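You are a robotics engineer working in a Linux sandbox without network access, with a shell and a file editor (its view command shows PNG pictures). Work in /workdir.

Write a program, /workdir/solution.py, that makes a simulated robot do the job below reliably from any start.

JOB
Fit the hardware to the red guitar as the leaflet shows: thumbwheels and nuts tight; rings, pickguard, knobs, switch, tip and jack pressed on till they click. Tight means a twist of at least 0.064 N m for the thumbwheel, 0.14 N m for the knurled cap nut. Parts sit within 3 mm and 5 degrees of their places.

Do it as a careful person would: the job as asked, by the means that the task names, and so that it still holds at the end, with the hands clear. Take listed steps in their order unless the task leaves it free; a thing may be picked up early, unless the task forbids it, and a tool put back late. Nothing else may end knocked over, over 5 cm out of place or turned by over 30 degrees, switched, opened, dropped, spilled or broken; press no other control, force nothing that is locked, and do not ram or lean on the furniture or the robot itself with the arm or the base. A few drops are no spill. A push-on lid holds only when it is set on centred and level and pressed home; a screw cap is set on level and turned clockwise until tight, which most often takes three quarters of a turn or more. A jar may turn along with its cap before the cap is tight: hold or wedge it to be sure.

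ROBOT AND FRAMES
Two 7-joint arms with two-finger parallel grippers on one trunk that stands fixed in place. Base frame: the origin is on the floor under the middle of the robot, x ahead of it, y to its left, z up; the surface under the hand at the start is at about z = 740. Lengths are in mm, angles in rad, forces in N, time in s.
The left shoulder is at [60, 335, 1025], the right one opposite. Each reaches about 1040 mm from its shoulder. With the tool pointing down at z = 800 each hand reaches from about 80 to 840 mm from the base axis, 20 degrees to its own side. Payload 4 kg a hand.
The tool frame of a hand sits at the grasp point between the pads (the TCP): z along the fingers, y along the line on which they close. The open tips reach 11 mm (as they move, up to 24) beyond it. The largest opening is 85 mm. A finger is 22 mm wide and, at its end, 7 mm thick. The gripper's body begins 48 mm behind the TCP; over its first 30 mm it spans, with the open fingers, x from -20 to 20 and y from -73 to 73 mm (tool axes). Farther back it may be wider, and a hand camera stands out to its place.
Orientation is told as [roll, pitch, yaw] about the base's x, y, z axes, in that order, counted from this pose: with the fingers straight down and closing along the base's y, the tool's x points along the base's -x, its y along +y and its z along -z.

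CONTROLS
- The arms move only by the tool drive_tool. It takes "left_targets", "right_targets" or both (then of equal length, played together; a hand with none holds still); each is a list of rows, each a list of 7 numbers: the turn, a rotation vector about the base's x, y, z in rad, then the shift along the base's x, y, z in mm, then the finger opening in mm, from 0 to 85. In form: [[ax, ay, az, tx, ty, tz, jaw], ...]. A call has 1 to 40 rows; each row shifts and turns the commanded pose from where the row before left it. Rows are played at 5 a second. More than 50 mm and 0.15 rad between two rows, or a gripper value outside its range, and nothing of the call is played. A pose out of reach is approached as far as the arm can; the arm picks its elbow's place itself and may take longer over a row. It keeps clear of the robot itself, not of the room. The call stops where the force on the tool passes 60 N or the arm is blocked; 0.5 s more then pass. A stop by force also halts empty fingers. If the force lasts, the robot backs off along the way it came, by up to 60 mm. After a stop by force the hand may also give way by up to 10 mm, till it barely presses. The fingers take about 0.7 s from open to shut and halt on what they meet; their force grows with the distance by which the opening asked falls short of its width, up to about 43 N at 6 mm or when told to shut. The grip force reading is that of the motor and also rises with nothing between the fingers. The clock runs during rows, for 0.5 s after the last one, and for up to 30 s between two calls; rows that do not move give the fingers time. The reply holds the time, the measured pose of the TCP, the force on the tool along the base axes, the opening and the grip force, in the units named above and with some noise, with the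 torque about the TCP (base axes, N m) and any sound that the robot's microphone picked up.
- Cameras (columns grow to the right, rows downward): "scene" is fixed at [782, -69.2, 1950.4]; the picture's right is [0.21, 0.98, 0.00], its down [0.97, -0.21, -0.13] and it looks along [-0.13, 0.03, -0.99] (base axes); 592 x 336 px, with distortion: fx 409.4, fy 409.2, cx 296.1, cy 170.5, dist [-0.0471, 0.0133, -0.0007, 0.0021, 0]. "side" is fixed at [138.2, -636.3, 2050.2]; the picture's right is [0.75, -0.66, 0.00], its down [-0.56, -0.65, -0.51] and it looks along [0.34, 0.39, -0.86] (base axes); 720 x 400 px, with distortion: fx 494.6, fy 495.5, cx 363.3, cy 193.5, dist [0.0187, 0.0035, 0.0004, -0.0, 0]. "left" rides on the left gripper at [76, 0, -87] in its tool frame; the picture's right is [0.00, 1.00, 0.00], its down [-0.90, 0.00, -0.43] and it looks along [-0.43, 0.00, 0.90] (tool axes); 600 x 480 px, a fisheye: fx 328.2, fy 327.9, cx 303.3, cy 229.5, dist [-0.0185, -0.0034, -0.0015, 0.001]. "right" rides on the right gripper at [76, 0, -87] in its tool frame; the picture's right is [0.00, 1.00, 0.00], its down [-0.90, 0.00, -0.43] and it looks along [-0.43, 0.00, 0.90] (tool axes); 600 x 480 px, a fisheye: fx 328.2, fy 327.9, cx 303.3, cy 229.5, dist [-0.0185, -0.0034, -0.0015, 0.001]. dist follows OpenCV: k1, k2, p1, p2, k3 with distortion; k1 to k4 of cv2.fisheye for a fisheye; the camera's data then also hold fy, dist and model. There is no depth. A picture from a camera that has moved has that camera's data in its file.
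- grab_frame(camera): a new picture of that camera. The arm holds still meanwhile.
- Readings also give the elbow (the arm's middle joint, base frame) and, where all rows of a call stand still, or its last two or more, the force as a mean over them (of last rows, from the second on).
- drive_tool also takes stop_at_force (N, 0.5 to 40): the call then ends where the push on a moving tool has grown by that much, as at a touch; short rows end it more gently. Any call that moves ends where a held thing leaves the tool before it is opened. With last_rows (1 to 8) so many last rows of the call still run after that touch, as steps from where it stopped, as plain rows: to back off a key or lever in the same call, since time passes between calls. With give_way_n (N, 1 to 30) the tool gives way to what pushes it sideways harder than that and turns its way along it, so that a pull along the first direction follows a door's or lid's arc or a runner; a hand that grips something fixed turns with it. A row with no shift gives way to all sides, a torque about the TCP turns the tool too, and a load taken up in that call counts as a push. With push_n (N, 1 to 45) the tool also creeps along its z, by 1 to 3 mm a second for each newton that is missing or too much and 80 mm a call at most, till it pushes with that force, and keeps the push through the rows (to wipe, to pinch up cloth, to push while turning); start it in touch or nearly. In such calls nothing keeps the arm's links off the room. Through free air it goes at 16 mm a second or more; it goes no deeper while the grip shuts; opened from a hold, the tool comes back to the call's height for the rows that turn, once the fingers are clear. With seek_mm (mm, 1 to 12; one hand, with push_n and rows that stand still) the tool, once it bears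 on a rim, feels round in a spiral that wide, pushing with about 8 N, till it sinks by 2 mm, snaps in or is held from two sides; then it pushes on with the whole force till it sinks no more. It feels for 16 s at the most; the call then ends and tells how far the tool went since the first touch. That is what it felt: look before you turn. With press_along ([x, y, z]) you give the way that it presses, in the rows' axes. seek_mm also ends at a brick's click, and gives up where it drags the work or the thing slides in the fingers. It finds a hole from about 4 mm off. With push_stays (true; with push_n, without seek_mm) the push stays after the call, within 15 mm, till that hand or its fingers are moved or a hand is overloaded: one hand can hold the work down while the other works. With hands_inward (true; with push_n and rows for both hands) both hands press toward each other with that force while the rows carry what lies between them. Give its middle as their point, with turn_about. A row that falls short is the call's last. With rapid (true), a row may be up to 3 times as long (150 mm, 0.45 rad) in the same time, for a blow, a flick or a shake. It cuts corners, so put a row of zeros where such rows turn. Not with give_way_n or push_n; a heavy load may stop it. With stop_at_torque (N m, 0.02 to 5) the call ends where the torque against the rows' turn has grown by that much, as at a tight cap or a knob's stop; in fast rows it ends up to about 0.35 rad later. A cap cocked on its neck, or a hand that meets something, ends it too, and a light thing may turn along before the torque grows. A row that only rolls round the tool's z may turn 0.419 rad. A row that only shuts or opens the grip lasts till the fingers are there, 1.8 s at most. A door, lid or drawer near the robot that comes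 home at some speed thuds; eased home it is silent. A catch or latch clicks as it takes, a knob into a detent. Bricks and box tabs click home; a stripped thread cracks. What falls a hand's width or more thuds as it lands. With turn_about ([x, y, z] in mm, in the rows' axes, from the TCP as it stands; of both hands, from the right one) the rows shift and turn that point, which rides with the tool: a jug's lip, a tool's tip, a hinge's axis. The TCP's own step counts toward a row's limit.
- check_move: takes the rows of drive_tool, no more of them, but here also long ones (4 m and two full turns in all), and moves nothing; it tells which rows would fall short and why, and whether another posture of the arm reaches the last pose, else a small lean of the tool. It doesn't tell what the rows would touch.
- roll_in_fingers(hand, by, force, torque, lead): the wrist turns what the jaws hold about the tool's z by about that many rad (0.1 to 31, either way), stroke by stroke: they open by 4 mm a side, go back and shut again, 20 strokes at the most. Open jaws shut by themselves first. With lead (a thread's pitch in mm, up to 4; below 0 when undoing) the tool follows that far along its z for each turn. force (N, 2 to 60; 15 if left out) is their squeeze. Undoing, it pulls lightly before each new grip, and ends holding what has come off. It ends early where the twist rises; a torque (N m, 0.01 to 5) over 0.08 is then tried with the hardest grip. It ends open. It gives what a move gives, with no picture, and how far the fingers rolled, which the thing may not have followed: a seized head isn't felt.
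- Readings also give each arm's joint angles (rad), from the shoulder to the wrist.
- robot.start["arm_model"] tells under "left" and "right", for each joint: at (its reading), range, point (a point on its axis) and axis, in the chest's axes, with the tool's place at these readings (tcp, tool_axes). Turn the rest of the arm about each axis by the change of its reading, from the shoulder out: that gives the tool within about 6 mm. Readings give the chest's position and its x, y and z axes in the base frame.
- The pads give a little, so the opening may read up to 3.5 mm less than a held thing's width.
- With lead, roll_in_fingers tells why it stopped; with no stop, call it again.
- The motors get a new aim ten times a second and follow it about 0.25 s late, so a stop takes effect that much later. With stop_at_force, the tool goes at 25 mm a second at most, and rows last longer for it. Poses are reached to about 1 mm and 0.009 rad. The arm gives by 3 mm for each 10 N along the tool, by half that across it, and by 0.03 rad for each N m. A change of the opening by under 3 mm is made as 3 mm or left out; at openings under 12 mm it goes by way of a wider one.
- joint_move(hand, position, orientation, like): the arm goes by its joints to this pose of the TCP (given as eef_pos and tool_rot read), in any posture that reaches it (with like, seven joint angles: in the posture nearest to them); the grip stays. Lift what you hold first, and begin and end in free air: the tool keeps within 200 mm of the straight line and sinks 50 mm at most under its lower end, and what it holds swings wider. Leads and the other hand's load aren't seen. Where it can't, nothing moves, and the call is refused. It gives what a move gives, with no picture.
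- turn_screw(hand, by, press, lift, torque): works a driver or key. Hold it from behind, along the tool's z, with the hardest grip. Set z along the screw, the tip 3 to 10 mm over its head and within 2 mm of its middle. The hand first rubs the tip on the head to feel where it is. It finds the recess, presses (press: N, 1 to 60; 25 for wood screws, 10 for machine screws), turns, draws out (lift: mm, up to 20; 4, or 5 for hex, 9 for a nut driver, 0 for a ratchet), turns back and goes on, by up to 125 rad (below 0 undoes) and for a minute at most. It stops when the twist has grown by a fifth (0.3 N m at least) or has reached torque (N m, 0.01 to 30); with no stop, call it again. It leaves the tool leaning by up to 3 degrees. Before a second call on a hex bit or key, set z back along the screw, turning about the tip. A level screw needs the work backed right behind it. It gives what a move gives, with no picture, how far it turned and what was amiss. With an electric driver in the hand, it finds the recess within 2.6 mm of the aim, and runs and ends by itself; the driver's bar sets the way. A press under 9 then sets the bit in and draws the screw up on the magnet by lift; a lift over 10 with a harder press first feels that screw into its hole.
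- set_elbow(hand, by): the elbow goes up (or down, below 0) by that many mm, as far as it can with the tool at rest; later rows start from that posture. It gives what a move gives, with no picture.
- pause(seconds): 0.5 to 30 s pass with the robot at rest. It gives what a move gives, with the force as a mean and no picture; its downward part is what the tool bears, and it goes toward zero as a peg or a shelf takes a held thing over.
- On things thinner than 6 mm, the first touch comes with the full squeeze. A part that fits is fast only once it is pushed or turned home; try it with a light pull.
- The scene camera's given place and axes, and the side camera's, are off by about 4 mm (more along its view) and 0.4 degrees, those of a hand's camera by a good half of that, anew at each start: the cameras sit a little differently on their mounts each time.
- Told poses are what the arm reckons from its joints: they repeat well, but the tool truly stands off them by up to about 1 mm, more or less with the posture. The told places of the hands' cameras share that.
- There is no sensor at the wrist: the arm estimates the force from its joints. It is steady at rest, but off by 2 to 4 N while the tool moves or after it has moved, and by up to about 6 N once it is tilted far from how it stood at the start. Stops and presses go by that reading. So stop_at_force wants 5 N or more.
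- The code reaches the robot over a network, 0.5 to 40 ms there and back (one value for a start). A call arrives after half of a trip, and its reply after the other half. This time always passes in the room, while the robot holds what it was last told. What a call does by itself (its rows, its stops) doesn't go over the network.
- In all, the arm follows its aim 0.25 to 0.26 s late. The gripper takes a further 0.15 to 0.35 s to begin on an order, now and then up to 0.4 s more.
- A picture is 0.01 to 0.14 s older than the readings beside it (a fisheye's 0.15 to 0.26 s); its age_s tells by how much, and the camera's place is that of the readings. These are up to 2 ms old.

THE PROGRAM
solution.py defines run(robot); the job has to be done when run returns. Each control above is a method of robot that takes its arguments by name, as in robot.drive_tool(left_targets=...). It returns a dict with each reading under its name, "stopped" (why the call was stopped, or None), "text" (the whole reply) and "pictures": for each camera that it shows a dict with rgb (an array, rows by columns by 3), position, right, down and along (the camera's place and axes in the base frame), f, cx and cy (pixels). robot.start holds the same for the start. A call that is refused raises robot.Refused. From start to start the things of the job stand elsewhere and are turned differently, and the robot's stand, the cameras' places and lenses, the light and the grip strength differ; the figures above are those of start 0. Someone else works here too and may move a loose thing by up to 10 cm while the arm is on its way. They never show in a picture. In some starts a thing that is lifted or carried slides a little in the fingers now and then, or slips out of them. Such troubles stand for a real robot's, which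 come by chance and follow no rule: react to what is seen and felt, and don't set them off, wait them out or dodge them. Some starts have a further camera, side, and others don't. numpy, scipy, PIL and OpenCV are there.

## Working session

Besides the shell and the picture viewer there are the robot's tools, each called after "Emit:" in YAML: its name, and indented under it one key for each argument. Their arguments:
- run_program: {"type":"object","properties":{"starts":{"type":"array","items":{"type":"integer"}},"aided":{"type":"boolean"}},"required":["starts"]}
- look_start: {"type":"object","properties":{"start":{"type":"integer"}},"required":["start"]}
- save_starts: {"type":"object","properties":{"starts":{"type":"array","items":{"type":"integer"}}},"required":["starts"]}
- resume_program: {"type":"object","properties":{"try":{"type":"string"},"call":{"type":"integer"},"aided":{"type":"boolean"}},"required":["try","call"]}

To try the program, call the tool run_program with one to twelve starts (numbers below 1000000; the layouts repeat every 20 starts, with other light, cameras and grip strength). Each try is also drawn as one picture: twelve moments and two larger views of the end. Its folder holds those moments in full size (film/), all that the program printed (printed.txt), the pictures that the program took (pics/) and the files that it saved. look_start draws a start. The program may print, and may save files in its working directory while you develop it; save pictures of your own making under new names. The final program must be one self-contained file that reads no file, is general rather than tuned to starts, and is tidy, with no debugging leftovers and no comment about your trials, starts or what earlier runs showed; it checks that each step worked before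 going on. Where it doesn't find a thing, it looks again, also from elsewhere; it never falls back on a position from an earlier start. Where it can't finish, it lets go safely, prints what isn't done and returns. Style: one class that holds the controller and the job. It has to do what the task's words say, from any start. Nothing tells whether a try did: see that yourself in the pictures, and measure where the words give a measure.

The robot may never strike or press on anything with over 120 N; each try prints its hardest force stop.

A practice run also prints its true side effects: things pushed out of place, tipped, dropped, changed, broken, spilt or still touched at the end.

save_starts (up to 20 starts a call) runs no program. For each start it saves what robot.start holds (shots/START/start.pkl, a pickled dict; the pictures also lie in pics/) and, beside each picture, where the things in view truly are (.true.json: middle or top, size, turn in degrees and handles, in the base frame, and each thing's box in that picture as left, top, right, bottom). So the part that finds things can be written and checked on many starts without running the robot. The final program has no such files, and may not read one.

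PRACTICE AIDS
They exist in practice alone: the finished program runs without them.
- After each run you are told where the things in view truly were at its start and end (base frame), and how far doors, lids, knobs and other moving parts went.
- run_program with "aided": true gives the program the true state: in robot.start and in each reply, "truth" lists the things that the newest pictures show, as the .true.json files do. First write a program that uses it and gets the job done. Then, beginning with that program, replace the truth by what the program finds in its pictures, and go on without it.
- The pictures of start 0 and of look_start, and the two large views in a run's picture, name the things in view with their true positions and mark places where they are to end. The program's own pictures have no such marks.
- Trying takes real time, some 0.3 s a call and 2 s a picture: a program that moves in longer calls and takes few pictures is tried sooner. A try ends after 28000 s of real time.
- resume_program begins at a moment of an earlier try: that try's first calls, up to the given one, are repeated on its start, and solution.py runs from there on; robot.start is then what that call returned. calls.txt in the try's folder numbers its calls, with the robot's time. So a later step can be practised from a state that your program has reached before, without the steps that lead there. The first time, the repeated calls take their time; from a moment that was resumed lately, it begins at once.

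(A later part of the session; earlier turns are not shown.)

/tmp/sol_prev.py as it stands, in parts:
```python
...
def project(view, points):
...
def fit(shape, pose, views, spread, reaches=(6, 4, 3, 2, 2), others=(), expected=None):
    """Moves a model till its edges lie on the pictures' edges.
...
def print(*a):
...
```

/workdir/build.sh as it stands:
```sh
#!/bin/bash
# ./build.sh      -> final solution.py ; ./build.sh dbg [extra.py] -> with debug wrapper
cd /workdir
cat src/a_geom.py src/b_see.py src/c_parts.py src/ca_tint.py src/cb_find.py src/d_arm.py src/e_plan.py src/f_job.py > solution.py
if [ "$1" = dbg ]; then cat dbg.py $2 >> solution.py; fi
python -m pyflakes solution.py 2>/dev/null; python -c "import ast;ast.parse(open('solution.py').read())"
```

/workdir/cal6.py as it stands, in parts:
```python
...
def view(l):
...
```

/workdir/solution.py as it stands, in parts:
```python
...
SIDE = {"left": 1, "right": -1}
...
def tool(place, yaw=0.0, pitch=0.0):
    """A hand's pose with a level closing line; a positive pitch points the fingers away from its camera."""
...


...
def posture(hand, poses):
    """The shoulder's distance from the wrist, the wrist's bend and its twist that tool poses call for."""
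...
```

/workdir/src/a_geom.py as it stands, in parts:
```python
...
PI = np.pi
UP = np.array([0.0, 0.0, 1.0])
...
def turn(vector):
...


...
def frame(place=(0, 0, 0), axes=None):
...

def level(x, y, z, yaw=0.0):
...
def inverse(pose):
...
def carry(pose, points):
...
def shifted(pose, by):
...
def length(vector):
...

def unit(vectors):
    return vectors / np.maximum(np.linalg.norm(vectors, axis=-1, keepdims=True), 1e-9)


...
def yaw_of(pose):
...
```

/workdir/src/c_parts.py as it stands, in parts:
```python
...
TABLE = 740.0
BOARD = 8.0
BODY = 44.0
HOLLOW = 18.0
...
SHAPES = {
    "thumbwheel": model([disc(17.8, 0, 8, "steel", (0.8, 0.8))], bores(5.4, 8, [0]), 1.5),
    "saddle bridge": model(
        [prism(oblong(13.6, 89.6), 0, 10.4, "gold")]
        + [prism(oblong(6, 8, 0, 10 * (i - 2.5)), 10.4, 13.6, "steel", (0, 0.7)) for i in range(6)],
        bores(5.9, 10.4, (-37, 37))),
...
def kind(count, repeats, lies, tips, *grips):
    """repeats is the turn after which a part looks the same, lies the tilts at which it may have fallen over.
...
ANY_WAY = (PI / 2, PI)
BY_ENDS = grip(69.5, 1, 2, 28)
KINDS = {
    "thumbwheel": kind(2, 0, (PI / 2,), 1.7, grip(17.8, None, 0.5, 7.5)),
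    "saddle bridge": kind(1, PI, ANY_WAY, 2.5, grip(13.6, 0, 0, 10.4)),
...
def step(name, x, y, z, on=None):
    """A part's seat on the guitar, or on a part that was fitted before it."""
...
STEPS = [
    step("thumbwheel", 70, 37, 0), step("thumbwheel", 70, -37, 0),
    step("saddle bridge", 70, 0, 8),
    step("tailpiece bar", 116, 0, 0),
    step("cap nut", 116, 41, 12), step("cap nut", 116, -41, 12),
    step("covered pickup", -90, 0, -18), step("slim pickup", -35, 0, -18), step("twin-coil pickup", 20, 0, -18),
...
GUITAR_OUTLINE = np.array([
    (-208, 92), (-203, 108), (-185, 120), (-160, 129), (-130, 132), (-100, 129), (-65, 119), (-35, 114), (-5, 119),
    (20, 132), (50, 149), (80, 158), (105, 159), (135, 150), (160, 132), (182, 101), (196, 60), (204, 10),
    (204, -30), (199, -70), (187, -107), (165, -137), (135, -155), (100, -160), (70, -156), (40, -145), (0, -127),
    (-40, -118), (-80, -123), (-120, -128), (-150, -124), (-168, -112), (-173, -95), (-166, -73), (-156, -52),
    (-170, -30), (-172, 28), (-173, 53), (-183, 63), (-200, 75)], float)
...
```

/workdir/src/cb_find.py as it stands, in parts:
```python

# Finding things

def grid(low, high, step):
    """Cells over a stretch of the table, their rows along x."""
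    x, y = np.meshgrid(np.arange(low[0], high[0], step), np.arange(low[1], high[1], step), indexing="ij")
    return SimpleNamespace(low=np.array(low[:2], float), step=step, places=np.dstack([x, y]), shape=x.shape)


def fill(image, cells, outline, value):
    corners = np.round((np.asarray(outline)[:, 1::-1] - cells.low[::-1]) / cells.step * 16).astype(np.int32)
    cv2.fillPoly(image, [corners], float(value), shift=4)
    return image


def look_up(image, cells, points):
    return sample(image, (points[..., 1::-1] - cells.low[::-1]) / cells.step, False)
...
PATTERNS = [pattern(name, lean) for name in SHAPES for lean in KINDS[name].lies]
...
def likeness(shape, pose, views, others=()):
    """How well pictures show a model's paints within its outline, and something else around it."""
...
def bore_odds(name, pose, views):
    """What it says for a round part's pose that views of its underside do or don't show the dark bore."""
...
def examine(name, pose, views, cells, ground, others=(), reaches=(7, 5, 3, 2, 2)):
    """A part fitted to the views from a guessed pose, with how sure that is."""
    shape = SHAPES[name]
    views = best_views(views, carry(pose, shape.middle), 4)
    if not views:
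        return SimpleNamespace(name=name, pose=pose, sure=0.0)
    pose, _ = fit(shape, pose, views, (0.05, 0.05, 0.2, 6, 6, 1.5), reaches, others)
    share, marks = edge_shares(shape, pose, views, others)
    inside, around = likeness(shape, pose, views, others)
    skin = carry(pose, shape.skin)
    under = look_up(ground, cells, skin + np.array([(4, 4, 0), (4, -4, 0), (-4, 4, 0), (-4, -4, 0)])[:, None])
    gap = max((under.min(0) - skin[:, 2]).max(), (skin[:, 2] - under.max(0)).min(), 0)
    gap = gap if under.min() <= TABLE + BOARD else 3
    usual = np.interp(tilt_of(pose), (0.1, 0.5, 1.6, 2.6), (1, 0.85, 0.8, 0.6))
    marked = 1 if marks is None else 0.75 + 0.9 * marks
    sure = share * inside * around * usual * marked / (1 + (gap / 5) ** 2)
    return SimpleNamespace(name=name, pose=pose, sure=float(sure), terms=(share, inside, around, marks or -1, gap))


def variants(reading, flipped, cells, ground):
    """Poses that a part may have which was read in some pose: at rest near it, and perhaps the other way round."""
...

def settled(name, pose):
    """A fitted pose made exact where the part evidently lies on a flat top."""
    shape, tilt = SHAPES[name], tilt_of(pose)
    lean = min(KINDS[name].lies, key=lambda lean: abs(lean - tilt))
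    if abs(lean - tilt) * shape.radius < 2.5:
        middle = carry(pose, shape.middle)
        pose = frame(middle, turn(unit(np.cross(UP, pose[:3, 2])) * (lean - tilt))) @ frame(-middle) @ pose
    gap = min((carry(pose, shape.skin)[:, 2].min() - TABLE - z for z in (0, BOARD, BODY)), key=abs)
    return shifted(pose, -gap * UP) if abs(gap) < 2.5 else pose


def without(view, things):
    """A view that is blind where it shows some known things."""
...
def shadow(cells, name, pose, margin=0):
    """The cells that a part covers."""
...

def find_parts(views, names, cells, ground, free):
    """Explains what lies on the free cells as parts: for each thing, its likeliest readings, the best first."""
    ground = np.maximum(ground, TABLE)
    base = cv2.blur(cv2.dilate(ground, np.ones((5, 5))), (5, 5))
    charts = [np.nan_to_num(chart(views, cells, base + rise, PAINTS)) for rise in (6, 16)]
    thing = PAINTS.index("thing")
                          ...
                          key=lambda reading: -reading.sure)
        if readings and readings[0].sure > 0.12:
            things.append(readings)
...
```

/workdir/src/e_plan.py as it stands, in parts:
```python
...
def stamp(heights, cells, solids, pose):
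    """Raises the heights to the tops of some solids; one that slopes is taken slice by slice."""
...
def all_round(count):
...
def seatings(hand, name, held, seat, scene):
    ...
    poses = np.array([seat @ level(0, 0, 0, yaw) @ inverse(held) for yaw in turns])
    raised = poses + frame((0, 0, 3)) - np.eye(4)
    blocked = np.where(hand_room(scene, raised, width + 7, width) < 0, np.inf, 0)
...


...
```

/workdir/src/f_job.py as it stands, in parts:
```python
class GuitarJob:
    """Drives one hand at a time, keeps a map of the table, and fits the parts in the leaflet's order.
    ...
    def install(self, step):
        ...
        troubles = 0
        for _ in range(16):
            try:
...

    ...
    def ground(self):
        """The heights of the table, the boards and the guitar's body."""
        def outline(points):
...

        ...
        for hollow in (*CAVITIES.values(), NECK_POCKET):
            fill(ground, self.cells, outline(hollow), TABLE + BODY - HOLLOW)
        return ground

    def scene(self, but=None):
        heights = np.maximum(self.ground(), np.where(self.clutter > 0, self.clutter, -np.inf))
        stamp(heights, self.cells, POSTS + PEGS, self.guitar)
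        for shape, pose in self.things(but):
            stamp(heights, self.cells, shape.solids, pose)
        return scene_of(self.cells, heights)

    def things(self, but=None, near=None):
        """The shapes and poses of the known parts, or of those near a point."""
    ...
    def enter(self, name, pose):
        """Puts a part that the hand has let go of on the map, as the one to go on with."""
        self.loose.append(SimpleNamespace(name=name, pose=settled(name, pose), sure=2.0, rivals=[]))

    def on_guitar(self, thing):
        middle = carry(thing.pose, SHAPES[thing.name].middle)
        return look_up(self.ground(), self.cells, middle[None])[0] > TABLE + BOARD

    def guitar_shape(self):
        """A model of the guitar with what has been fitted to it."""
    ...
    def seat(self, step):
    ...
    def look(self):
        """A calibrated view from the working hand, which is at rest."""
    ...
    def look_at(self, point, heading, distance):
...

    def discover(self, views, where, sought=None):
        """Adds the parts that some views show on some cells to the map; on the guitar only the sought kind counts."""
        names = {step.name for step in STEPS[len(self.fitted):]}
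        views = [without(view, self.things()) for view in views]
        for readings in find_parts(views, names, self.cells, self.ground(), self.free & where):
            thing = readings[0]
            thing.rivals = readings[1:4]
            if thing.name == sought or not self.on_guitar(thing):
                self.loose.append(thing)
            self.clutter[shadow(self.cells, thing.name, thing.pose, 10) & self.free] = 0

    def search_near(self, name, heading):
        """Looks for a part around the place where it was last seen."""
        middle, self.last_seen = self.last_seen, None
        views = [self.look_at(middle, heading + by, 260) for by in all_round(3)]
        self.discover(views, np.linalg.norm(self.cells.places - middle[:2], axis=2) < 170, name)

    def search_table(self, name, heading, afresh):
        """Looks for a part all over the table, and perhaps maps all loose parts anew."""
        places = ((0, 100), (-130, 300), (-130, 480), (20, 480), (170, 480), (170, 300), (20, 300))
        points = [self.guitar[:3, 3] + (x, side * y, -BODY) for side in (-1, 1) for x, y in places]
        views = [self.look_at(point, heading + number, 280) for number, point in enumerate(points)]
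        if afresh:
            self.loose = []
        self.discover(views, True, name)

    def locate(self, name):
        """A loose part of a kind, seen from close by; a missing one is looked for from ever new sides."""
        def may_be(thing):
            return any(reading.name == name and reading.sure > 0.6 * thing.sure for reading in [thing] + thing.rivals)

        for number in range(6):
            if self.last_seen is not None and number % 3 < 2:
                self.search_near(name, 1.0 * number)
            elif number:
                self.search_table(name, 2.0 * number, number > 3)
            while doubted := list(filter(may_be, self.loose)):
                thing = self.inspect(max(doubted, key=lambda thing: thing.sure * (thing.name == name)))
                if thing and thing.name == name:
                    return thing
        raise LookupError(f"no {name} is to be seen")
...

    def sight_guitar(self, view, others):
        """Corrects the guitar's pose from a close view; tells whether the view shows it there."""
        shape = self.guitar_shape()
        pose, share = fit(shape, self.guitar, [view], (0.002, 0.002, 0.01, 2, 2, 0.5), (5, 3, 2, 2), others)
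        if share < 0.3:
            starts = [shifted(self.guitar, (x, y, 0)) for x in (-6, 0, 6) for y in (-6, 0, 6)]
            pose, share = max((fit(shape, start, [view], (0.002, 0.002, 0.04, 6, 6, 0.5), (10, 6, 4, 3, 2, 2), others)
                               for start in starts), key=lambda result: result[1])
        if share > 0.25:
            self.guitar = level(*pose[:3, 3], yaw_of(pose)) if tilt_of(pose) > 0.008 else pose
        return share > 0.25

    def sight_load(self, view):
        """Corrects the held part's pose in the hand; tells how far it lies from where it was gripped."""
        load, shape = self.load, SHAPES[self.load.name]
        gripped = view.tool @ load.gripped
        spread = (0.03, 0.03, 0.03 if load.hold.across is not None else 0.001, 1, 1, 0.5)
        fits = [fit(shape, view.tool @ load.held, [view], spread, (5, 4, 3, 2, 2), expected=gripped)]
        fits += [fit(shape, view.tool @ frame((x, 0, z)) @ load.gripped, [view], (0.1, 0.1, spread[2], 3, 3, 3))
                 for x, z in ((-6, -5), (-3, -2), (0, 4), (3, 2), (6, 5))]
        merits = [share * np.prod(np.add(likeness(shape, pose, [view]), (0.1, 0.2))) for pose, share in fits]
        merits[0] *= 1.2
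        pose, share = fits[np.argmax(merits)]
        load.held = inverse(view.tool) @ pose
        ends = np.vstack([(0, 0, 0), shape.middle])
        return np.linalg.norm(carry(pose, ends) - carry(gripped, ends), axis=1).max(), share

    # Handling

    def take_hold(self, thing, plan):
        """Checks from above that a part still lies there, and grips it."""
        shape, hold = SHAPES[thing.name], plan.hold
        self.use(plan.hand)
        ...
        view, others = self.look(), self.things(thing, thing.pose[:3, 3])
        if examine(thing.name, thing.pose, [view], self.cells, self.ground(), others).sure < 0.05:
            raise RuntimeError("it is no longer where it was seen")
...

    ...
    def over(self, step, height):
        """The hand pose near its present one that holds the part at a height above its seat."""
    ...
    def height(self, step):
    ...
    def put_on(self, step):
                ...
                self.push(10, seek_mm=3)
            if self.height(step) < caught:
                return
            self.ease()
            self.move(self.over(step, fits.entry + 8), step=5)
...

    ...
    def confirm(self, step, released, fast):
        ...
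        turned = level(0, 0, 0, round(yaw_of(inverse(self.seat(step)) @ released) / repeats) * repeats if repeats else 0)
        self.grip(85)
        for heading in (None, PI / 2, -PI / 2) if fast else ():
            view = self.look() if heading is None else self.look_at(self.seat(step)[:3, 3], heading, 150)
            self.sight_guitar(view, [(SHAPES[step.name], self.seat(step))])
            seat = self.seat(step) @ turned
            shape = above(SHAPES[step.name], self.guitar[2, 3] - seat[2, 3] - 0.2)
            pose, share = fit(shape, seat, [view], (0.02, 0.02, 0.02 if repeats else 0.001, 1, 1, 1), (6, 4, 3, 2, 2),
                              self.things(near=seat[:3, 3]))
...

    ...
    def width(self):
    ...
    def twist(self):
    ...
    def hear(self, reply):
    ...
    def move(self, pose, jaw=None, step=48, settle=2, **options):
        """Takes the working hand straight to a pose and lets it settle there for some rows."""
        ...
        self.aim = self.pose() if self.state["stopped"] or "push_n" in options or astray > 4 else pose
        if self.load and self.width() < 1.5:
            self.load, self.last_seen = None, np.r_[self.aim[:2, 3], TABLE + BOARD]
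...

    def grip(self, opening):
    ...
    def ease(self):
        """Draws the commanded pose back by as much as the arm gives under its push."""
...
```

```bash
cd /workdir && cat src/ca_tint.py; sed -n 90,215p src/a_geom.py; cat p1.py
```

```text
# Colours, as the logarithms of red over green, of blue over green and of green, counted from the table's.
# Each tint is a chain of colours, from shade to glare, with the tolerance around it.

TINTS = {
    "table": ([(0.0, 0.0, -1.1), (0.0, 0.0, 0.22), (0.07, 0.04, 0.36)], (0.04, 0.04, 0.1)),
    "wood": ([(0.4, -0.14, -0.9), (0.37, -0.1, -0.15), (0.33, -0.05, 0.05), (0.3, -0.02, 0.1)], (0.032, 0.05, 0.1)),
    "red": ([(1.2, 0.14, -1.7), (1.45, 0.14, -1.3), (0.9, 0.14, -0.7), (0.55, 0.14, -0.22), (0.42, 0.14, 0.0)],
            (0.06, 0.06, 0.2)),
    "gold": ([(0.55, -0.9, -0.9), (0.38, -0.6, -0.3), (0.2, -0.55, -0.4), (0.33, -0.55, 0.15), (0.22, -0.2, 0.3),
              (0.2, 0.12, 0.4)], (0.08, 0.15, 0.2)),
    "black": ([(0.3, 0.0, -1.6), (0.15, 0.05, -1.4), (0.22, 0.11, -0.9), (0.21, 0.13, -0.45)], (0.08, 0.08, 0.2)),
    "steel": ([(0.21, 0.11, -0.5), (0.21, 0.12, 0.45)], (0.07, 0.07, 0.15)),
    "cream": ([(0.27, -0.09, -0.25), (0.25, -0.05, 0.15), (0.21, 0.12, 0.45), (0.21, 0.1, 0.1)], (0.05, 0.07, 0.12)),
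    "mirror": ([(0.05, 0.0, -0.7), (0.22, 0.08, -0.6), (0.21, 0.12, 0.45)], (0.1, 0.1, 0.2)),
    "bore": ([(0.3, 0.0, -1.6), (0.22, 0.1, -0.5), (0.5, -0.8, -1.2), (0.35, -0.5, -0.5)], (0.1, 0.15, 0.2)),
    "orange": ([(0.75, -0.9, -0.9), (0.58, -0.85, -0.25), (0.54, -0.55, 0.05), (0.3, -0.3, 0.15)], (0.08, 0.17, 0.2)),
}
GLARE = (0.21, 0.12, 0.42)
PAINTS = list(TINTS) + ["thing", "raised"]
TINT_LOW, TINT_STEP, TINT_STEPS = np.array([-0.5, -1.4, -2.2]), np.array([0.0125, 0.02, 0.1]), (170, 100, 32)


def tint_table():
    """For every colour, how well it suits each paint; "thing" is whatever isn't table, board or guitar."""
    colours = TINT_LOW + TINT_STEP * (np.indices(TINT_STEPS).reshape(3, -1).T + 0.5)
    suits = []
    for chain, tolerance in TINTS.values():
        points, chain = colours / tolerance, np.divide(chain, tolerance)
        off = np.inf
        for start, way in zip(chain, np.diff(chain, axis=0)):
            along = np.clip((points - start) @ way / (way @ way), 0, 1)
            off = np.minimum(off, np.sum((points - start - along[:, None] * way) ** 2, 1))
        suits.append(np.exp(-0.5 * off))
    suits = np.array(suits).T
    ground = suits[:, :3] / (suits[:, :3].sum(1) + 0.4 * suits[:, 3:].max(1) + 0.03)[:, None]
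    thing = 1 - ground.sum(1, keepdims=True)
    table = np.c_[ground, thing * np.sqrt(suits[:, 3:]), thing, thing[:, 0] + ground[:, 2]]
    return np.round(255 * table).astype(np.uint8).T.reshape(len(PAINTS), -1)


TINT_TABLE = tint_table()


def read_tints(view):
    """Gives each pixel of a view its place in the table of tints."""
    red, green, blue = np.moveaxis(np.log(view.image + 12), -1, 0)
    colours = np.dstack([red - green, blue - green, green])
    table = (view.clear > 0) & (colours[..., 0] < -0.1) & (colours[..., 1] < 0.02) & (green > 4.3)
    colours -= np.median(colours[table], 0) if table.sum() > 1500 else (-0.2, -0.14, 5.25)
    colours[view.image.min(2) > 232] = GLARE
    steps = np.clip((colours - TINT_LOW) / TINT_STEP, 0, np.subtract(TINT_STEPS, 1)).astype(int)
    view.tints = np.ravel_multi_index(np.moveaxis(steps, -1, 0), TINT_STEPS).astype(np.float32)
    view.tints[view.clear == 0] = 0


def tints_at(view, points):
    """The places in the table of tints of what a view shows at some points; nought where it shows nothing."""
    return sample(view.tints, project(view, points), False).astype(int)


def suit(paint, tints):
    return TINT_TABLE[PAINTS.index(paint)][tints] / np.float32(255)

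def rounded(corners, radii):
    """A convex outline, counterclockwise, with its corners rounded."""
    corners = np.array(corners, float)
    points = []
    for i, radius in enumerate(np.broadcast_to(radii, len(corners))):
        before, after = unit(corners[i] - corners[i - 1]), unit(corners[(i + 1) % len(corners)] - corners[i])
        bend = np.arccos(before @ after)
        centre = corners[i] + unit(after - before) * radius / np.cos(bend / 2)
        steps = 1 if radius == 0 else 3 if radius < 4 else 6
        angles = np.arctan2(-before[0], before[1]) + np.linspace(0, bend, steps)
        points += list(centre + radius * np.c_[np.cos(angles), np.sin(angles)])
    return np.array(points)


def oblong(wide, long, x=0.0, y=0.0, radii=0.0):
    return rounded(np.array([(1, -1), (1, 1), (-1, 1), (-1, -1)]) * (wide / 2, long / 2) + (x, y), radii)


def prism(outline, low, high, paint=None, bevel=(0, 0), hole=None, at=None):
    """A convex solid along z, its low and high edges rounded by bevel, perhaps with a hole through it."""
    at = np.eye(4) if at is None else at
    way = unit(np.roll(outline, -1, 0) - outline)
    sides = np.c_[way[:, 1], -way[:, 0], np.zeros(len(way))]
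    normals = np.vstack([sides, UP, -UP]) @ at[:3, :3].T
    offsets = np.r_[np.sum(sides[:, :2] * outline, 1), high, -low] + normals @ at[:3, 3]
    corners = carry(at, np.vstack([np.c_[outline, np.full(len(outline), z)] for z in (low, high)]))
    middle = (corners.min(0) + corners.max(0)) / 2
    return SimpleNamespace(
        outline=outline, low=low, high=high, paint=paint, bevel=bevel, at=at, sides=sides, normals=normals,
        offsets=offsets, corners=corners, middle=middle, radius=np.linalg.norm(corners - middle, axis=1).max(),
        hole=None if hole is None else prism(hole, low - 1, high + 1, at=at))


def along_outline(outline, spacing):
    """Evenly spread points on an outline, with the number of the side that each lies on."""
    sides = np.roll(outline, -1, 0) - outline
    ends = np.r_[0, np.cumsum(np.linalg.norm(sides, axis=1))]
    count = max(10, round(ends[-1] / spacing))
    way = (np.arange(count) + 0.5) * ends[-1] / count
    side = np.searchsorted(ends, way) - 1
    return outline[side] + sides[side] * ((way - ends[side]) / np.diff(ends)[side])[:, None], side


def edge_points(solid, spacing, outward=1):
    """Rows of place, direction, the two faces' normals, sharpness and bevel for points on a prism's edges."""
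    rows = []
    sides = solid.sides * outward
    points, side = along_outline(solid.outline, spacing)
    for z, face, bevel in zip((solid.low, solid.high), (-UP, UP), solid.bevel):
        rows += [np.r_[p, z, -sides[i, 1], sides[i, 0], 0, sides[i], face, bevel < 2, bevel]
                 for p, i in zip(points, side)]
    low, high = solid.low + solid.bevel[0], solid.high - solid.bevel[1]
    count = round((high - low) / spacing)
    for z in low + (np.arange(count) + 0.5) * (high - low) / max(count, 1):
        rows += [np.r_[p, z, UP, sides[i], sides[i - 1], sides[i] @ sides[i - 1] < 0.3, 0]
                 for i, p in enumerate(solid.outline)]
    return moved_edges(np.array(rows), solid.at)


def moved_edges(rows, pose):
    directions = (rows[:, 3:12].reshape(-1, 3) @ pose[:3, :3].T).reshape(-1, 9)
    return np.c_[carry(pose, rows[:, :3]), directions, rows[:, 12:]]


def model(solids, marks=(), spacing=2.0):
    """Solids and flat marks (outline, height, facing, paint) with points on all their edges."""
    rows = [edge_points(s, spacing) for s in solids] + [edge_points(s.hole, spacing, -1) for s in solids if s.hole]
    skin = np.vstack([s.corners for s in solids] + [edge_points(s, 2 * spacing)[:, :3] for s in solids])
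    for outline, z, facing, _ in marks:
        points, side = along_outline(outline, spacing)
        way = unit(np.roll(outline, -1, 0) - outline)
        rows.append(np.array([np.r_[p, z, way[i], 0, facing * UP, facing * UP, 1, 0]
                              for p, i in zip(points, side)]))
    return bounded(solids, [prism(o, z - 0.1, z + 0.1, paint) for o, z, _, paint in marks if paint],
                   np.vstack(rows), skin)


def bounded(solids, marks, edges, skin):
    middle = (edges[:, :3].min(0) + edges[:, :3].max(0)) / 2
    return SimpleNamespace(solids=solids, marks=marks, edges=edges, skin=skin, middle=middle,
                           radius=np.linalg.norm(skin - middle, axis=1).max())


def joined(placed):
    """One model made of several, each given with its pose."""
    def moved(solid, pose):
        return prism(solid.outline, solid.low, solid.high, solid.paint, solid.bevel,
                     solid.hole and solid.hole.outline, pose @ solid.at)

    return bounded([moved(s, pose) for shape, pose in placed for s in shape.solids], [],
                   np.vstack([moved_edges(shape.edges, pose) for shape, pose in placed]),
                   np.vstack([carry(pose, shape.skin) for shape, pose in placed]))


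def above(shape, z):
    """A model without the edges that are sunk below a height."""
    return bounded(shape.solids, shape.marks, shape.edges[shape.edges[:, 2] > z], shape.skin)


def span(solid, eye, rays):
    """How far along each ray it enters and leaves a convex solid."""
    rate = rays @ solid.normals.T
    far = (solid.offsets - solid.normals @ eye) / np.where(np.abs(rate) < 1e-9, 1e-9, rate)
    return np.where(rate < -1e-9, far, -np.inf).max(1), np.where(rate < -1e-9, np.inf, far).min(1)


def cast(solids, eye, rays):
    """For rays from an eye, the distance to the first solid met and that solid's number (-1 for none)."""
    depth, which = np.full(len(rays), np.inf), np.full(len(rays), -1)
    for number, solid in enumerate(solids):
        to = solid.middle - eye
        near = np.flatnonzero(to @ to - (rays @ to) ** 2 < solid.radius ** 2)
        if len(near):
            enter, leave = span(solid, eye, rays[near])
            if solid.hole:
                first, last = span(solid.hole, eye, rays[near])
                enter = np.where((first <= enter) & (last > enter), last, enter)
            hit = (enter < leave - 0.05) & (enter > 0) & (enter < depth[near])
            depth[near[hit]], which[near[hit]] = enter[hit], number
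    return depth, which
import os; os.environ['OMP_NUM_THREADS']=os.environ['OPENBLAS_NUM_THREADS']='1'
from dev import *
import sys,time
from multiprocessing import Pool
cv2.setNumThreads(1)
def pitch(T): return np.degrees(np.arctan2(-T[2,0],-T[2,2]))
def job(s):
    G,cells,ground,clutter,things=pickle.load(open('v/found%d.pkl'%s,'rb'))
    J=GuitarJob(SimpleNamespace(start={})); J.guitar,J.cells,J.table,J.clutter=G,cells,ground,clutter
    for r in things:
        t=r[0]; t.pose=settled(t.name,t.pose); J.loose.append(t); J.clutter[shadow(cells,t.name,t.pose,10)&(clutter<790)]=0
    return J
def one(s):
    J=job(s); out=[]; t0=time.time()
    for st in STEPS:
        c=[t for t in J.loose if t.name==st.name]
        if not c: out.append('%s:MISSING'%st.name); J.fitted.append(SimpleNamespace(name=st.name,pose=inverse(J.guitar)@J.seat(st))); continue
        t=max(c,key=lambda t:t.sure); o=''
        for i in range(5):
            sc=J.scene(t); p=best_fitting(t.name,t.pose,J.seat(st),sc)
            if p:
                pp=pitch(t.pose@p.grasp)
                if o or abs(pp)>1 or p.cost>1.5: o+=' fit %s p%.0f c%.1f'%(p.hand[0],pp,p.cost)
                break
            p=plan_staging(t.name,t.pose,J.seat(st),sc,0)
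            if not p: o+=' t%.0f NOPLAN'%np.degrees(tilt_of(t.pose)); break
            o+=' [t%.0f %s p%.0f>%.0f c%.1f z%d]'%(np.degrees(tilt_of(t.pose)),p.hand[0],pitch(t.pose@p.grasp),pitch(p.spot@inverse(p.held)),p.cost,carry(p.spot,SHAPES[t.name].skin)[:,2].min())
            t.pose=settled(t.name,p.spot)
        else: o+=' LOOP'
        if o: out.append(st.name.split()[0][:5]+st.name.split()[-1][-2:]+o)
        J.loose=[x for x in J.loose if x is not t]; J.fitted.append(SimpleNamespace(name=st.name,pose=inverse(J.guitar)@J.seat(st)))
    return '%d %.0fs '%(s,time.time()-t0)+' | '.join(out)
if __name__=='__main__':
    for o in Pool(2).imap(one,list(map(int,sys.argv[1:])) or range(20,40)): print(o,flush=True)
```

View /workdir/start0/pics/000_side.png

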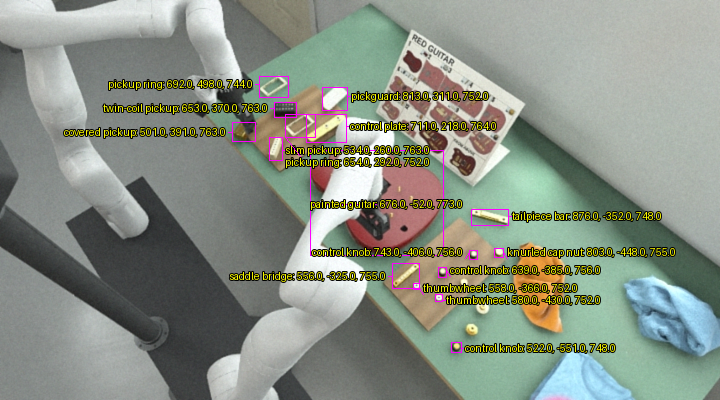

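View /workdir/runs/023_start54/film.png

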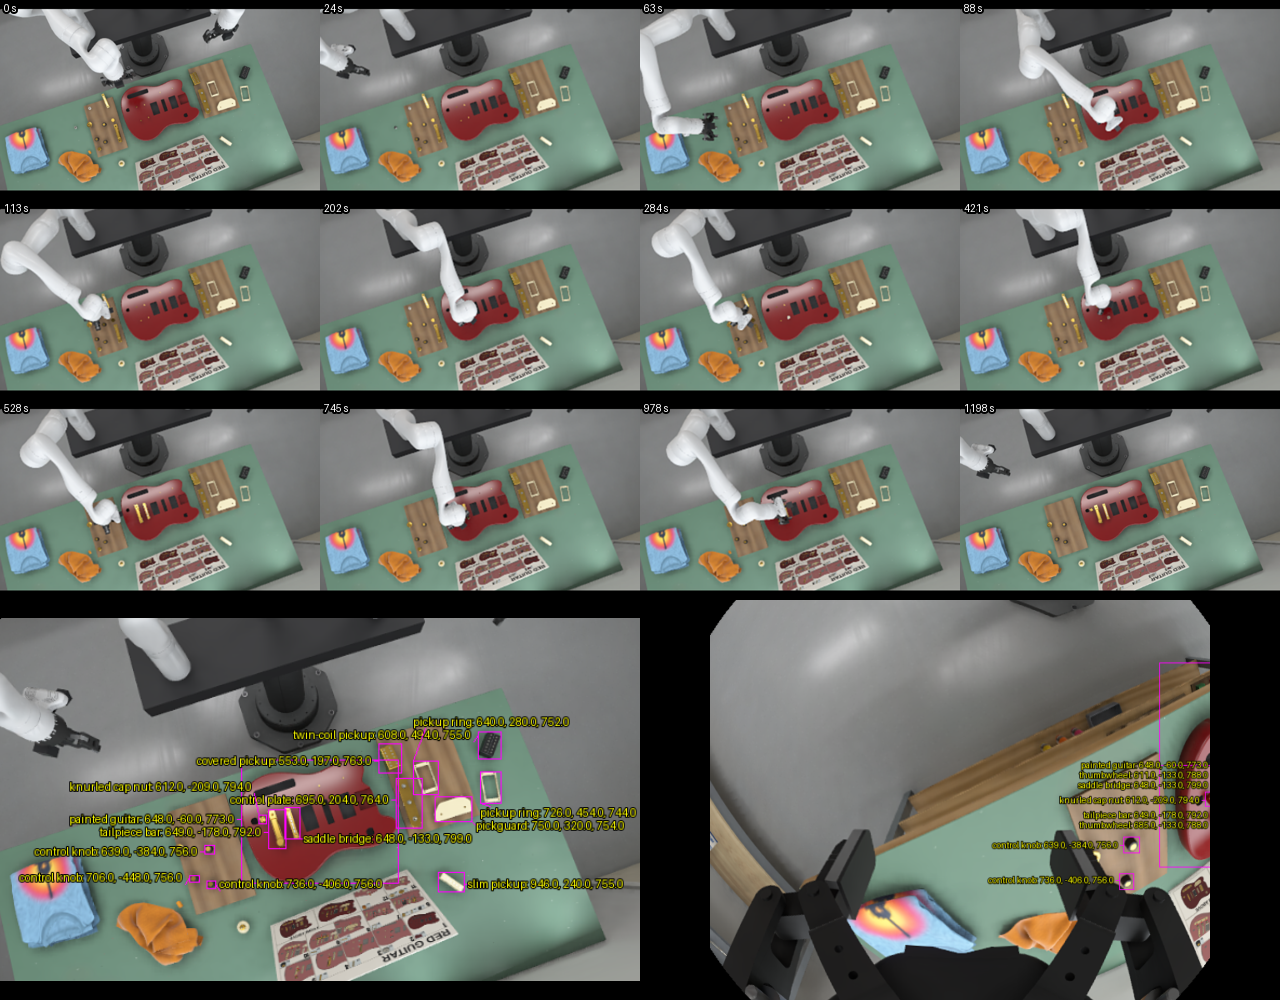

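```bash
cd /workdir && head -22 runs/023_start54/dbg.txt | cut -c1-120; grep -n "slim" runs/022_start34/dbg.txt | cut -c1-200; grep -n "slim" runs/023_start54/dbg.txt | cut -c1-200; for d in runs/02[23]_start*; do echo -n "$(awk '/== STEP/{exit} /^[0-9]+ [0-9]+    /{n++} END{print n}' $d/dbg.txt) "; done
```

```text
38 40 guitar [646.1 -59.8 783.4] -89.65 cpu 15.74
38 40    slim pickup [945.0 238.5 754.1] y126 t1 s0.34
38 40    switch [877.9 -355.2 758.9] y-2 t1 s0.43
38 40    switch tip [763.3 -512.3 745.0] y-12 t90 s0.36
38 40    cap nut [762.9 -450.1 754.2] y1 t0 s0.41
38 40    pickguard [749.3 318.8 752.7] y-91 t1 s0.56
38 40    control knob [735.8 -407.5 756.9] y-3 t2 s0.47
38 40    control knob [705.7 -449.5 757.0] y0 t1 s0.45
38 40    pickup ring [726.8 454.3 740.8] y78 t1 s0.41
38 40    tailpiece bar [710.8 -325.5 755.8] y90 t2 s0.64
38 40    control knob [639.0 -385.0 756.3] y-0 t1 s0.52
38 40    cap nut [630.6 -329.7 754.5] y1 t2 s0.43
38 40    control plate [694.7 203.0 762.8] y-1 t2 s0.29
38 40    jack [614.2 -464.9 760.5] y2 t1 s0.64
38 40    thumbwheel [600.2 -553.7 743.8] y0 t1 s0.63
38 40    pickup ring [639.2 278.7 751.5] y88 t1 s0.57
38 40    twin-coil pickup [608.2 493.8 753.2] y48 t0 s0.67
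38 40    covered pickup [551.5 196.0 762.7] y94 t1 s0.52
38 40    thumbwheel [521.0 -440.8 749.9] y2 t1 s0.63
38 40    saddle bridge [509.0 -339.4 753.2] y97 t6 s0.45
38 40 == STEP 1 thumbwheel cpu 15.74
46 71  inspect thumbwheel [600.2 -553.7 743.8] y0 t1 s0.63 -> thumbwheel [601.0 -553.7 744.0] y4 t0 s0.53 [5.5 7.0 9.2 8
2:38 42    slim pickup [945.6 239.1 755.2] y127 t0 s0.43
135:278 977 == STEP 8 slim pickup cpu 25.19
136:285 986  inspect slim pickup [945.6 239.1 755.2] y127 t0 s0.43 -> slim pickup [946.0 239.8 755.1] y126 t0 s0.31 [6.8 6.7 6.8 3.7 -13.1] ['slim  t179 y-84 0.17']
140:301 1013    set down slim pickup [657.6 349.6 763.1] y120 t0 s2.00
141:307 1024  inspect slim pickup [657.6 349.6 763.1] y120 t0 s2.00 -> slim pickup [655.8 349.1 763.1] y120 t0 s0.50 [7.7 5.1 8.3 9.4 -8.4] ['slim  t180 y-116 0.19']
151:327 1052 PRINT 8 of 19: the slim pickup is fitted
2:38 40    slim pickup [945.0 238.5 754.1] y126 t1 s0.34
147:438 1092    new slim pickup [946.3 239.5 754.7] y127 t2 s0.33
148:438 1092    new slim pickup [946.4 239.5 754.5] y127 t2 s0.36
178:477 1194 PRINT Not done (no cap nut is to be seen): cap nut, covered pickup, slim pickup, twin-coil pickup, pickup ring, pickup ring, pickguard, control plate, control knob, control knob, control 
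19 19 19 19 19 19 19 19 19 19 19 19 19 20 19 19 19 19 19 19 19 19 19 19 
```

```bash
cd /workdir && cp -r src v/src_023 && python - <<'E'
import re
def sub(path, old, new):
    s=open(path).read()
    assert s.count(old)==1, (path, old, s.count(old))
    open(path,'w').write(s.replace(old,new))
J='src/f_job.py'
# sight_load
s=open(J).read()
a=s.index('    def sight_load'); b=s.index('    # Handling')
s=s[:a]+'''    def sight_load(self, view):
        """Corrects the held part's pose in the hand; tells how far it lies from where it was gripped.

        A fit from farther off counts only if it lies elsewhere in the picture and is clearly the better one."""
        load, shape = self.load, SHAPES[self.load.name]
        gripped, ends = view.tool @ load.gripped, np.vstack([(0, 0, 0), shape.middle])
        spin = 0.001 if load.hold.across is None else 0.03
        fits = [fit(shape, view.tool @ load.held, [view], (0.03, 0.03, spin, 1, 1, 0.5), (5, 4, 3, 2, 2),
                    expected=gripped)]
        shown = project(view, carry(fits[0][0], ends))
        for x, z in ((-6, -5), (-3, -2), (0, 4), (0, 8), (3, 2), (6, 5)):
            pose, share = fit(shape, view.tool @ frame((x, 0, z)) @ load.gripped, [view], (0.1, 0.1, spin, 2, 2, 2))
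            if farthest(project(view, carry(pose, ends)), shown) > 4:
                fits.append((pose, share / 1.2))
        pose, share = max(fits, key=lambda result: result[1] * np.prod(
            np.add(likeness(shape, result[0], [view]), (0.1, 0.2))))
        load.held = inverse(view.tool) @ pose
        return farthest(carry(pose, ends), carry(gripped, ends)), share

'''+s[b:]
a=s.index('    def sight_guitar'); b=s.index('    def sight_load')
s=s[:a]+'''    def sight_guitar(self, view, others):
        """Corrects the guitar's pose from a close view; tells whether the view shows it there."""
        shape, flat = self.guitar_shape(), level(*self.guitar[:2, 3], TABLE + BODY, yaw_of(self.guitar))
        pose, share = fit(shape, flat, [view], (0.0015, 0.0015, 0.01, 2, 2, 0.3), (5, 3, 2, 2), others)
        if share < 0.3:
            starts = [shifted(flat, (x, y, 0)) for x in (-6, 0, 6) for y in (-6, 0, 6)]
            pose, share = max((fit(shape, start, [view], (0.0015, 0.0015, 0.04, 6, 6, 0.3), (10, 6, 4, 3, 2, 2), others)
                               for start in starts), key=lambda result: result[1])
        if share > 0.25:
            self.guitar = pose
        return share > 0.25

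'''+s[b:]
a=s.index('    def discover'); b=s.index('    def sight_guitar')
s=s[:a]+'''    def discover(self, views, where, sought=None):
        """Adds the parts that some views show on some cells to the map.

        Faint things and those on the guitar count only as the kind that is sought, and that kind comes first."""
        views, ground = [without(view, self.things()) for view in views], self.ground()
        for names, least in ((self.unfitted(), 0.12), ({sought}, FAINT))[:2 if sought else 1]:
            for thing, *rivals in find_parts(views, names, self.cells, ground, self.free & where, least):
                known = any(length(middle_of(other) - middle_of(thing)) < 8 for other in self.loose)
                if not known and (thing.name == sought or not self.on_guitar(thing)):
                    thing.rivals, thing.first = rivals[:3], thing.name == sought
                    self.loose.append(thing)
                    self.clutter[shadow(self.cells, thing.name, thing.pose, 10) & self.free] = 0

    def search_near(self, name, heading):
        """Looks for a part around the place where it was last seen."""
        middle, self.last_seen = self.last_seen, None
        views = [self.look_at(middle, heading + by, 260) for by in all_round(3)]
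        self.discover(views, np.linalg.norm(self.cells.places - middle[:2], axis=2) < 170, name)

    def search_table(self, name, heading, afresh):
        """Looks for a part all over the table, and perhaps maps all loose parts anew."""
        places = ((0, 100), (-130, 300), (-130, 480), (20, 480), (170, 480), (170, 300), (20, 300))
        points = [self.guitar[:3, 3] + (x, side * y, -BODY) for side in (-1, 1) for x, y in places]
        views = [self.look_at(point, heading + number, 280) for number, point in enumerate(points)]
        if afresh:
            self.loose = []
        self.discover(views, True, name)

    def locate(self, name):
        """A loose part of a kind, seen from close by; a missing one is looked for from ever new sides."""
        def may_be(thing):
            return any(reading.name == name and reading.sure > 0.6 * thing.sure for reading in [thing] + thing.rivals)

        for number in range(6):
            if self.last_seen is not None and number % 3 < 2:
                self.search_near(name, 1.0 * number)
            elif number:
                self.search_table(name, 2.0 * number, number > 3)
            while doubted := list(filter(may_be, self.loose)):
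                thing = self.inspect(max(doubted, key=lambda thing: (thing.name == name, thing.first, thing.sure)))
                if thing and thing.name == name:
                    return thing
        raise LookupError(f"no {name} is to be seen")

    def inspect(self, thing):
        """Looks at a loose thing from two sides and corrects the map; returns what lies there, if anything."""
        middle, radius = middle_of(thing), SHAPES[thing.name].radius
        outward = middle[:2] - (60, np.sign(middle[1]) * 335)
        heading = np.arctan2(*thing.pose[1::-1, 2]) if abs(thing.pose[2, 2]) < 0.7 else np.arctan2(*outward[::-1]) - PI / 2
        views = [self.look_at(middle, heading + by, 125 + 0.8 * radius) for by in (0, PI)]
        self.loose = [other for other in self.loose if other is not thing]
        cells, ground, others = self.cells, self.ground(), self.things(near=middle)
        readings = [examine(guess.name, pose, views, cells, ground, others)
                    for guess in [thing] + thing.rivals for pose in variants(guess, guess is thing, cells, ground)]
        if max(reading.sure for reading in readings) < 0.3:
            near = np.linalg.norm(cells.places - middle[:2], axis=2) < radius + 25
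            readings += sum(find_parts([without(view, others) for view in views], self.unfitted(), cells, ground, near), [])
            readings += [examine(thing.name, pose, views, cells, ground, others)
                         for pose in every_way(thing.name, middle, cells, ground)]
        readings = [reading for reading in readings
                    if reading.name == thing.name or reading.sure > 0.13 and not self.on_guitar(reading)]
        best = max(readings, key=lambda reading: reading.sure)
        if best.sure < FAINT:
            self.last_seen = middle if thing.sure > 0.12 else None
            return None
        best = max((reading for reading in readings if reading.name == best.name),
                   key=lambda reading: reading.sure * bore_odds(reading.name, reading.pose, views))
        if best.name == TWO_FACED and best.pose[:3, 2] @ (thing.pose[:3, 2] if thing.name == TWO_FACED else UP) < 0:
            best.pose = turned_over(best.name, best.pose)
        best.pose, best.rivals, best.first = settled(best.name, best.pose), [], thing.first
        self.report = sorted(readings, key=lambda reading: -reading.sure)
        self.loose.append(best)
        return best

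'''+s[b:]
open(J,'w').write(s)
sub(J,'''        """The heights of the table, the boards and the guitar's body."""''','''        """The heights of the table, the boards and the guitar's body with what has been fitted to it."""''')
sub(J,'''TABLE + BODY - HOLLOW)
        return ground
''','''TABLE + BODY - HOLLOW)
        for part in self.fitted:
            stamp(ground, self.cells, SHAPES[part.name].solids, self.guitar @ part.pose)
        return ground
''')
sub(J,'''        for shape, pose in self.things(but):
            stamp(heights, self.cells, shape.solids, pose)
''','''        for thing in self.loose:
            if thing is not but:
                stamp(heights, self.cells, SHAPES[thing.name].solids, thing.pose)
''')
sub(J,'sure=2.0, rivals=[]))','sure=1.0, rivals=[], first=True))')
sub(J,'''        middle = carry(thing.pose, SHAPES[thing.name].middle)
        return look_up(self.ground(), self.cells, middle[None])[0] > TABLE + BOARD
''','''        place = carry(inverse(self.guitar), middle_of(thing))
        return cv2.pointPolygonTest(GUITAR_OUTLINE.astype(np.float32), tuple(place[:2]), False) > 0

    def unfitted(self):
        return {step.name for step in STEPS[len(self.fitted):]}
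''')
sub(J,'self.ground(), others).sure < 0.05:','self.ground(), others).sure < min(0.05, 0.2 * thing.sure):')
sub(J,'for _ in range(16):','for _ in range(24):')
sub(J,'''            if self.height(step) < caught:
                return
''','''            if step.name == TWO_FACED and self.height(step) < 0.4 * fits.rest:
                self.load.held = self.load.gripped = turned_over(step.name, self.load.held)
                self.ease()
                raise RuntimeError("its thread does not take this way up")
            if self.height(step) < caught:
                return
''')
sub(J,'''        if self.load and self.width() < 1.5:''','''        if self.load and (self.width() < 1.5 or "left the tool" in (self.state["stopped"] or "")):''')
sub('src/a_geom.py','''def unit(vectors):''','''def farthest(points, others):
    return float(np.linalg.norm(points - others, axis=1).max())


def unit(vectors):''')
sub('src/c_parts.py','kind(2, 0, (PI / 2,), 1.7','kind(2, 0, ANY_WAY, 1.7')
sub('src/c_parts.py','''BY_ENDS = grip(69.5, 1, 2, 28)
''','''BY_ENDS = grip(69.5, 1, 2, 28)
TWO_FACED = "thumbwheel"  # looks the same upside down, but then slides past the thread of its post
''')
F='src/cb_find.py'
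sub(F,'''# Finding things

''','''# Finding things

FAINT = 0.035  # a reading less sure than this is of nothing


def middle_of(thing):
    return carry(thing.pose, SHAPES[thing.name].middle)


def turned_over(name, pose):
    middle = SHAPES[name].middle
    return pose @ frame(middle, turn((PI, 0, 0))) @ frame(-middle)


''')
sub(F,'gap = gap if under.min() <= TABLE + BOARD else 3','gap = gap if under.min() <= TABLE + BOARD else min(gap, 3)')
sub(F,'''        return SimpleNamespace(name=name, pose=pose, sure=0.0)''','''        return SimpleNamespace(name=name, pose=pose, sure=0.0, terms=())''')
sub(F,'''def settled(name, pose):''','''def every_way(name, middle, cells, ground):
    """Poses in which a part may lie at a place, turned in all manner of ways."""
    place = (*middle[:2], max(look_up(ground, cells, middle[None])[0], TABLE))
    return [level(*place, yaw) @ shown.rest for shown in PATTERNS if shown.name == name
            for yaw in all_round(min(len(shown.yaws), 8))]


def settled(name, pose):''')
sub(F,'def find_parts(views, names, cells, ground, free):','def find_parts(views, names, cells, ground, free, least=0.12):')
sub(F,'readings[0].sure > 0.12:','readings[0].sure > least:')
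sub('src/e_plan.py','raised = poses + frame((0, 0, 3)) - np.eye(4)','raised = poses + frame((0, 0, 4)) - np.eye(4)')
E
grep -n "self.ground() <=" src/f_job.py
```

```text
156:        self.discover(views, self.ground() <= TABLE + BOARD)
```

```bash
cd /workdir && python - <<'E'
def sub(path, old, new):
    s=open(path).read()
    assert s.count(old)==1, (path, old, s.count(old))
    open(path,'w').write(s.replace(old,new))
J='src/f_job.py'
sub(J,'''            if step.name == TWO_FACED and self.height(step) < 0.4 * fits.rest:
                self.load.held = self.load.gripped = turned_over(step.name, self.load.held)
                self.ease()
                raise RuntimeError("its thread does not take this way up")
            if self.height(step) < caught:
                return
            self.ease()
            self.move(self.over(step, fits.entry + 8), step=5)
''','''            upside_down = step.name == TWO_FACED and self.height(step) < 0.4 * fits.rest
            if self.height(step) < caught and not upside_down:
                return
            self.ease()
            self.move(self.over(step, fits.entry + 8), step=5)
            if upside_down:
                self.load.held = self.load.gripped = turned_over(step.name, self.load.held)
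                raise RuntimeError("its thread does not take this way up")
''')
sub(J,'        if best.sure < FAINT:','        if best.sure < np.clip(0.3 * thing.sure, FAINT, 0.13):')
sub(J,'''        self.grip(85)
        for heading in (None, PI / 2, -PI / 2) if fast else ():
            view = self.look() if heading is None else self.look_at(self.seat(step)[:3, 3], heading, 150)
            self.sight_guitar(view, [(SHAPES[step.name], self.seat(step))])
''','''        self.grip(85)
        views = []
        for heading in (None, PI / 2, -PI / 2) if fast else ():
            views.append(self.look() if heading is None else self.look_at(self.seat(step)[:3, 3], heading, 150))
            self.sight_guitar(views[-1], [(SHAPES[step.name], self.seat(step))])
''')
sub(J,'fit(shape, seat, [view], (0.02, 0.02, 0.02 if repeats','fit(shape, seat, views, (0.02, 0.02, 0.02 if repeats')
E
cat > x1.py <<'E'
def run(robot):
    J=GuitarJob(robot)
    for hand in SIDE:
        J.hand=hand; s=SIDE[hand]
        print(hand,np.round(J.state[hand+'_joint angles'],2))
        for like in ([-1.0,0.25,-0.72,1.86,0.15,1.1,2.0],[-1.3,0.25,-0.72,1.86,0.15,1.1,2.0]):
            t=J.state['clock']
            try:
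                J.hear(robot.joint_move(hand=hand,position=[330,560*s,1000],orientation=[0,0,1.5*s],like=like))
                print(' ->',np.round(J.state[hand+'_joint angles'],2),J.state[hand+'_eef_pos'],J.state[hand+'_tool_rot'],J.state['stopped'],round(J.state['clock']-t,1),J.state[hand+'_contact_force'])
            except robot.Refused as e: print('refused',e)
        J.aim=J.pose(); print(' model',posture(hand,J.aim)[2],J.twist())
        for p in (tool((450,40*s,980)),tool((600,-40*s,900),2*s),tool((330,560*s,1000),1.5*s)):
            J.move(p); print('   ',np.round(J.state[hand+'_joint angles'],2),round(float(posture(hand,J.aim)[2]),2),round(J.twist(),2))
E
./build.sh; cat x1.py >> solution.py
```

```text
(no output)
```

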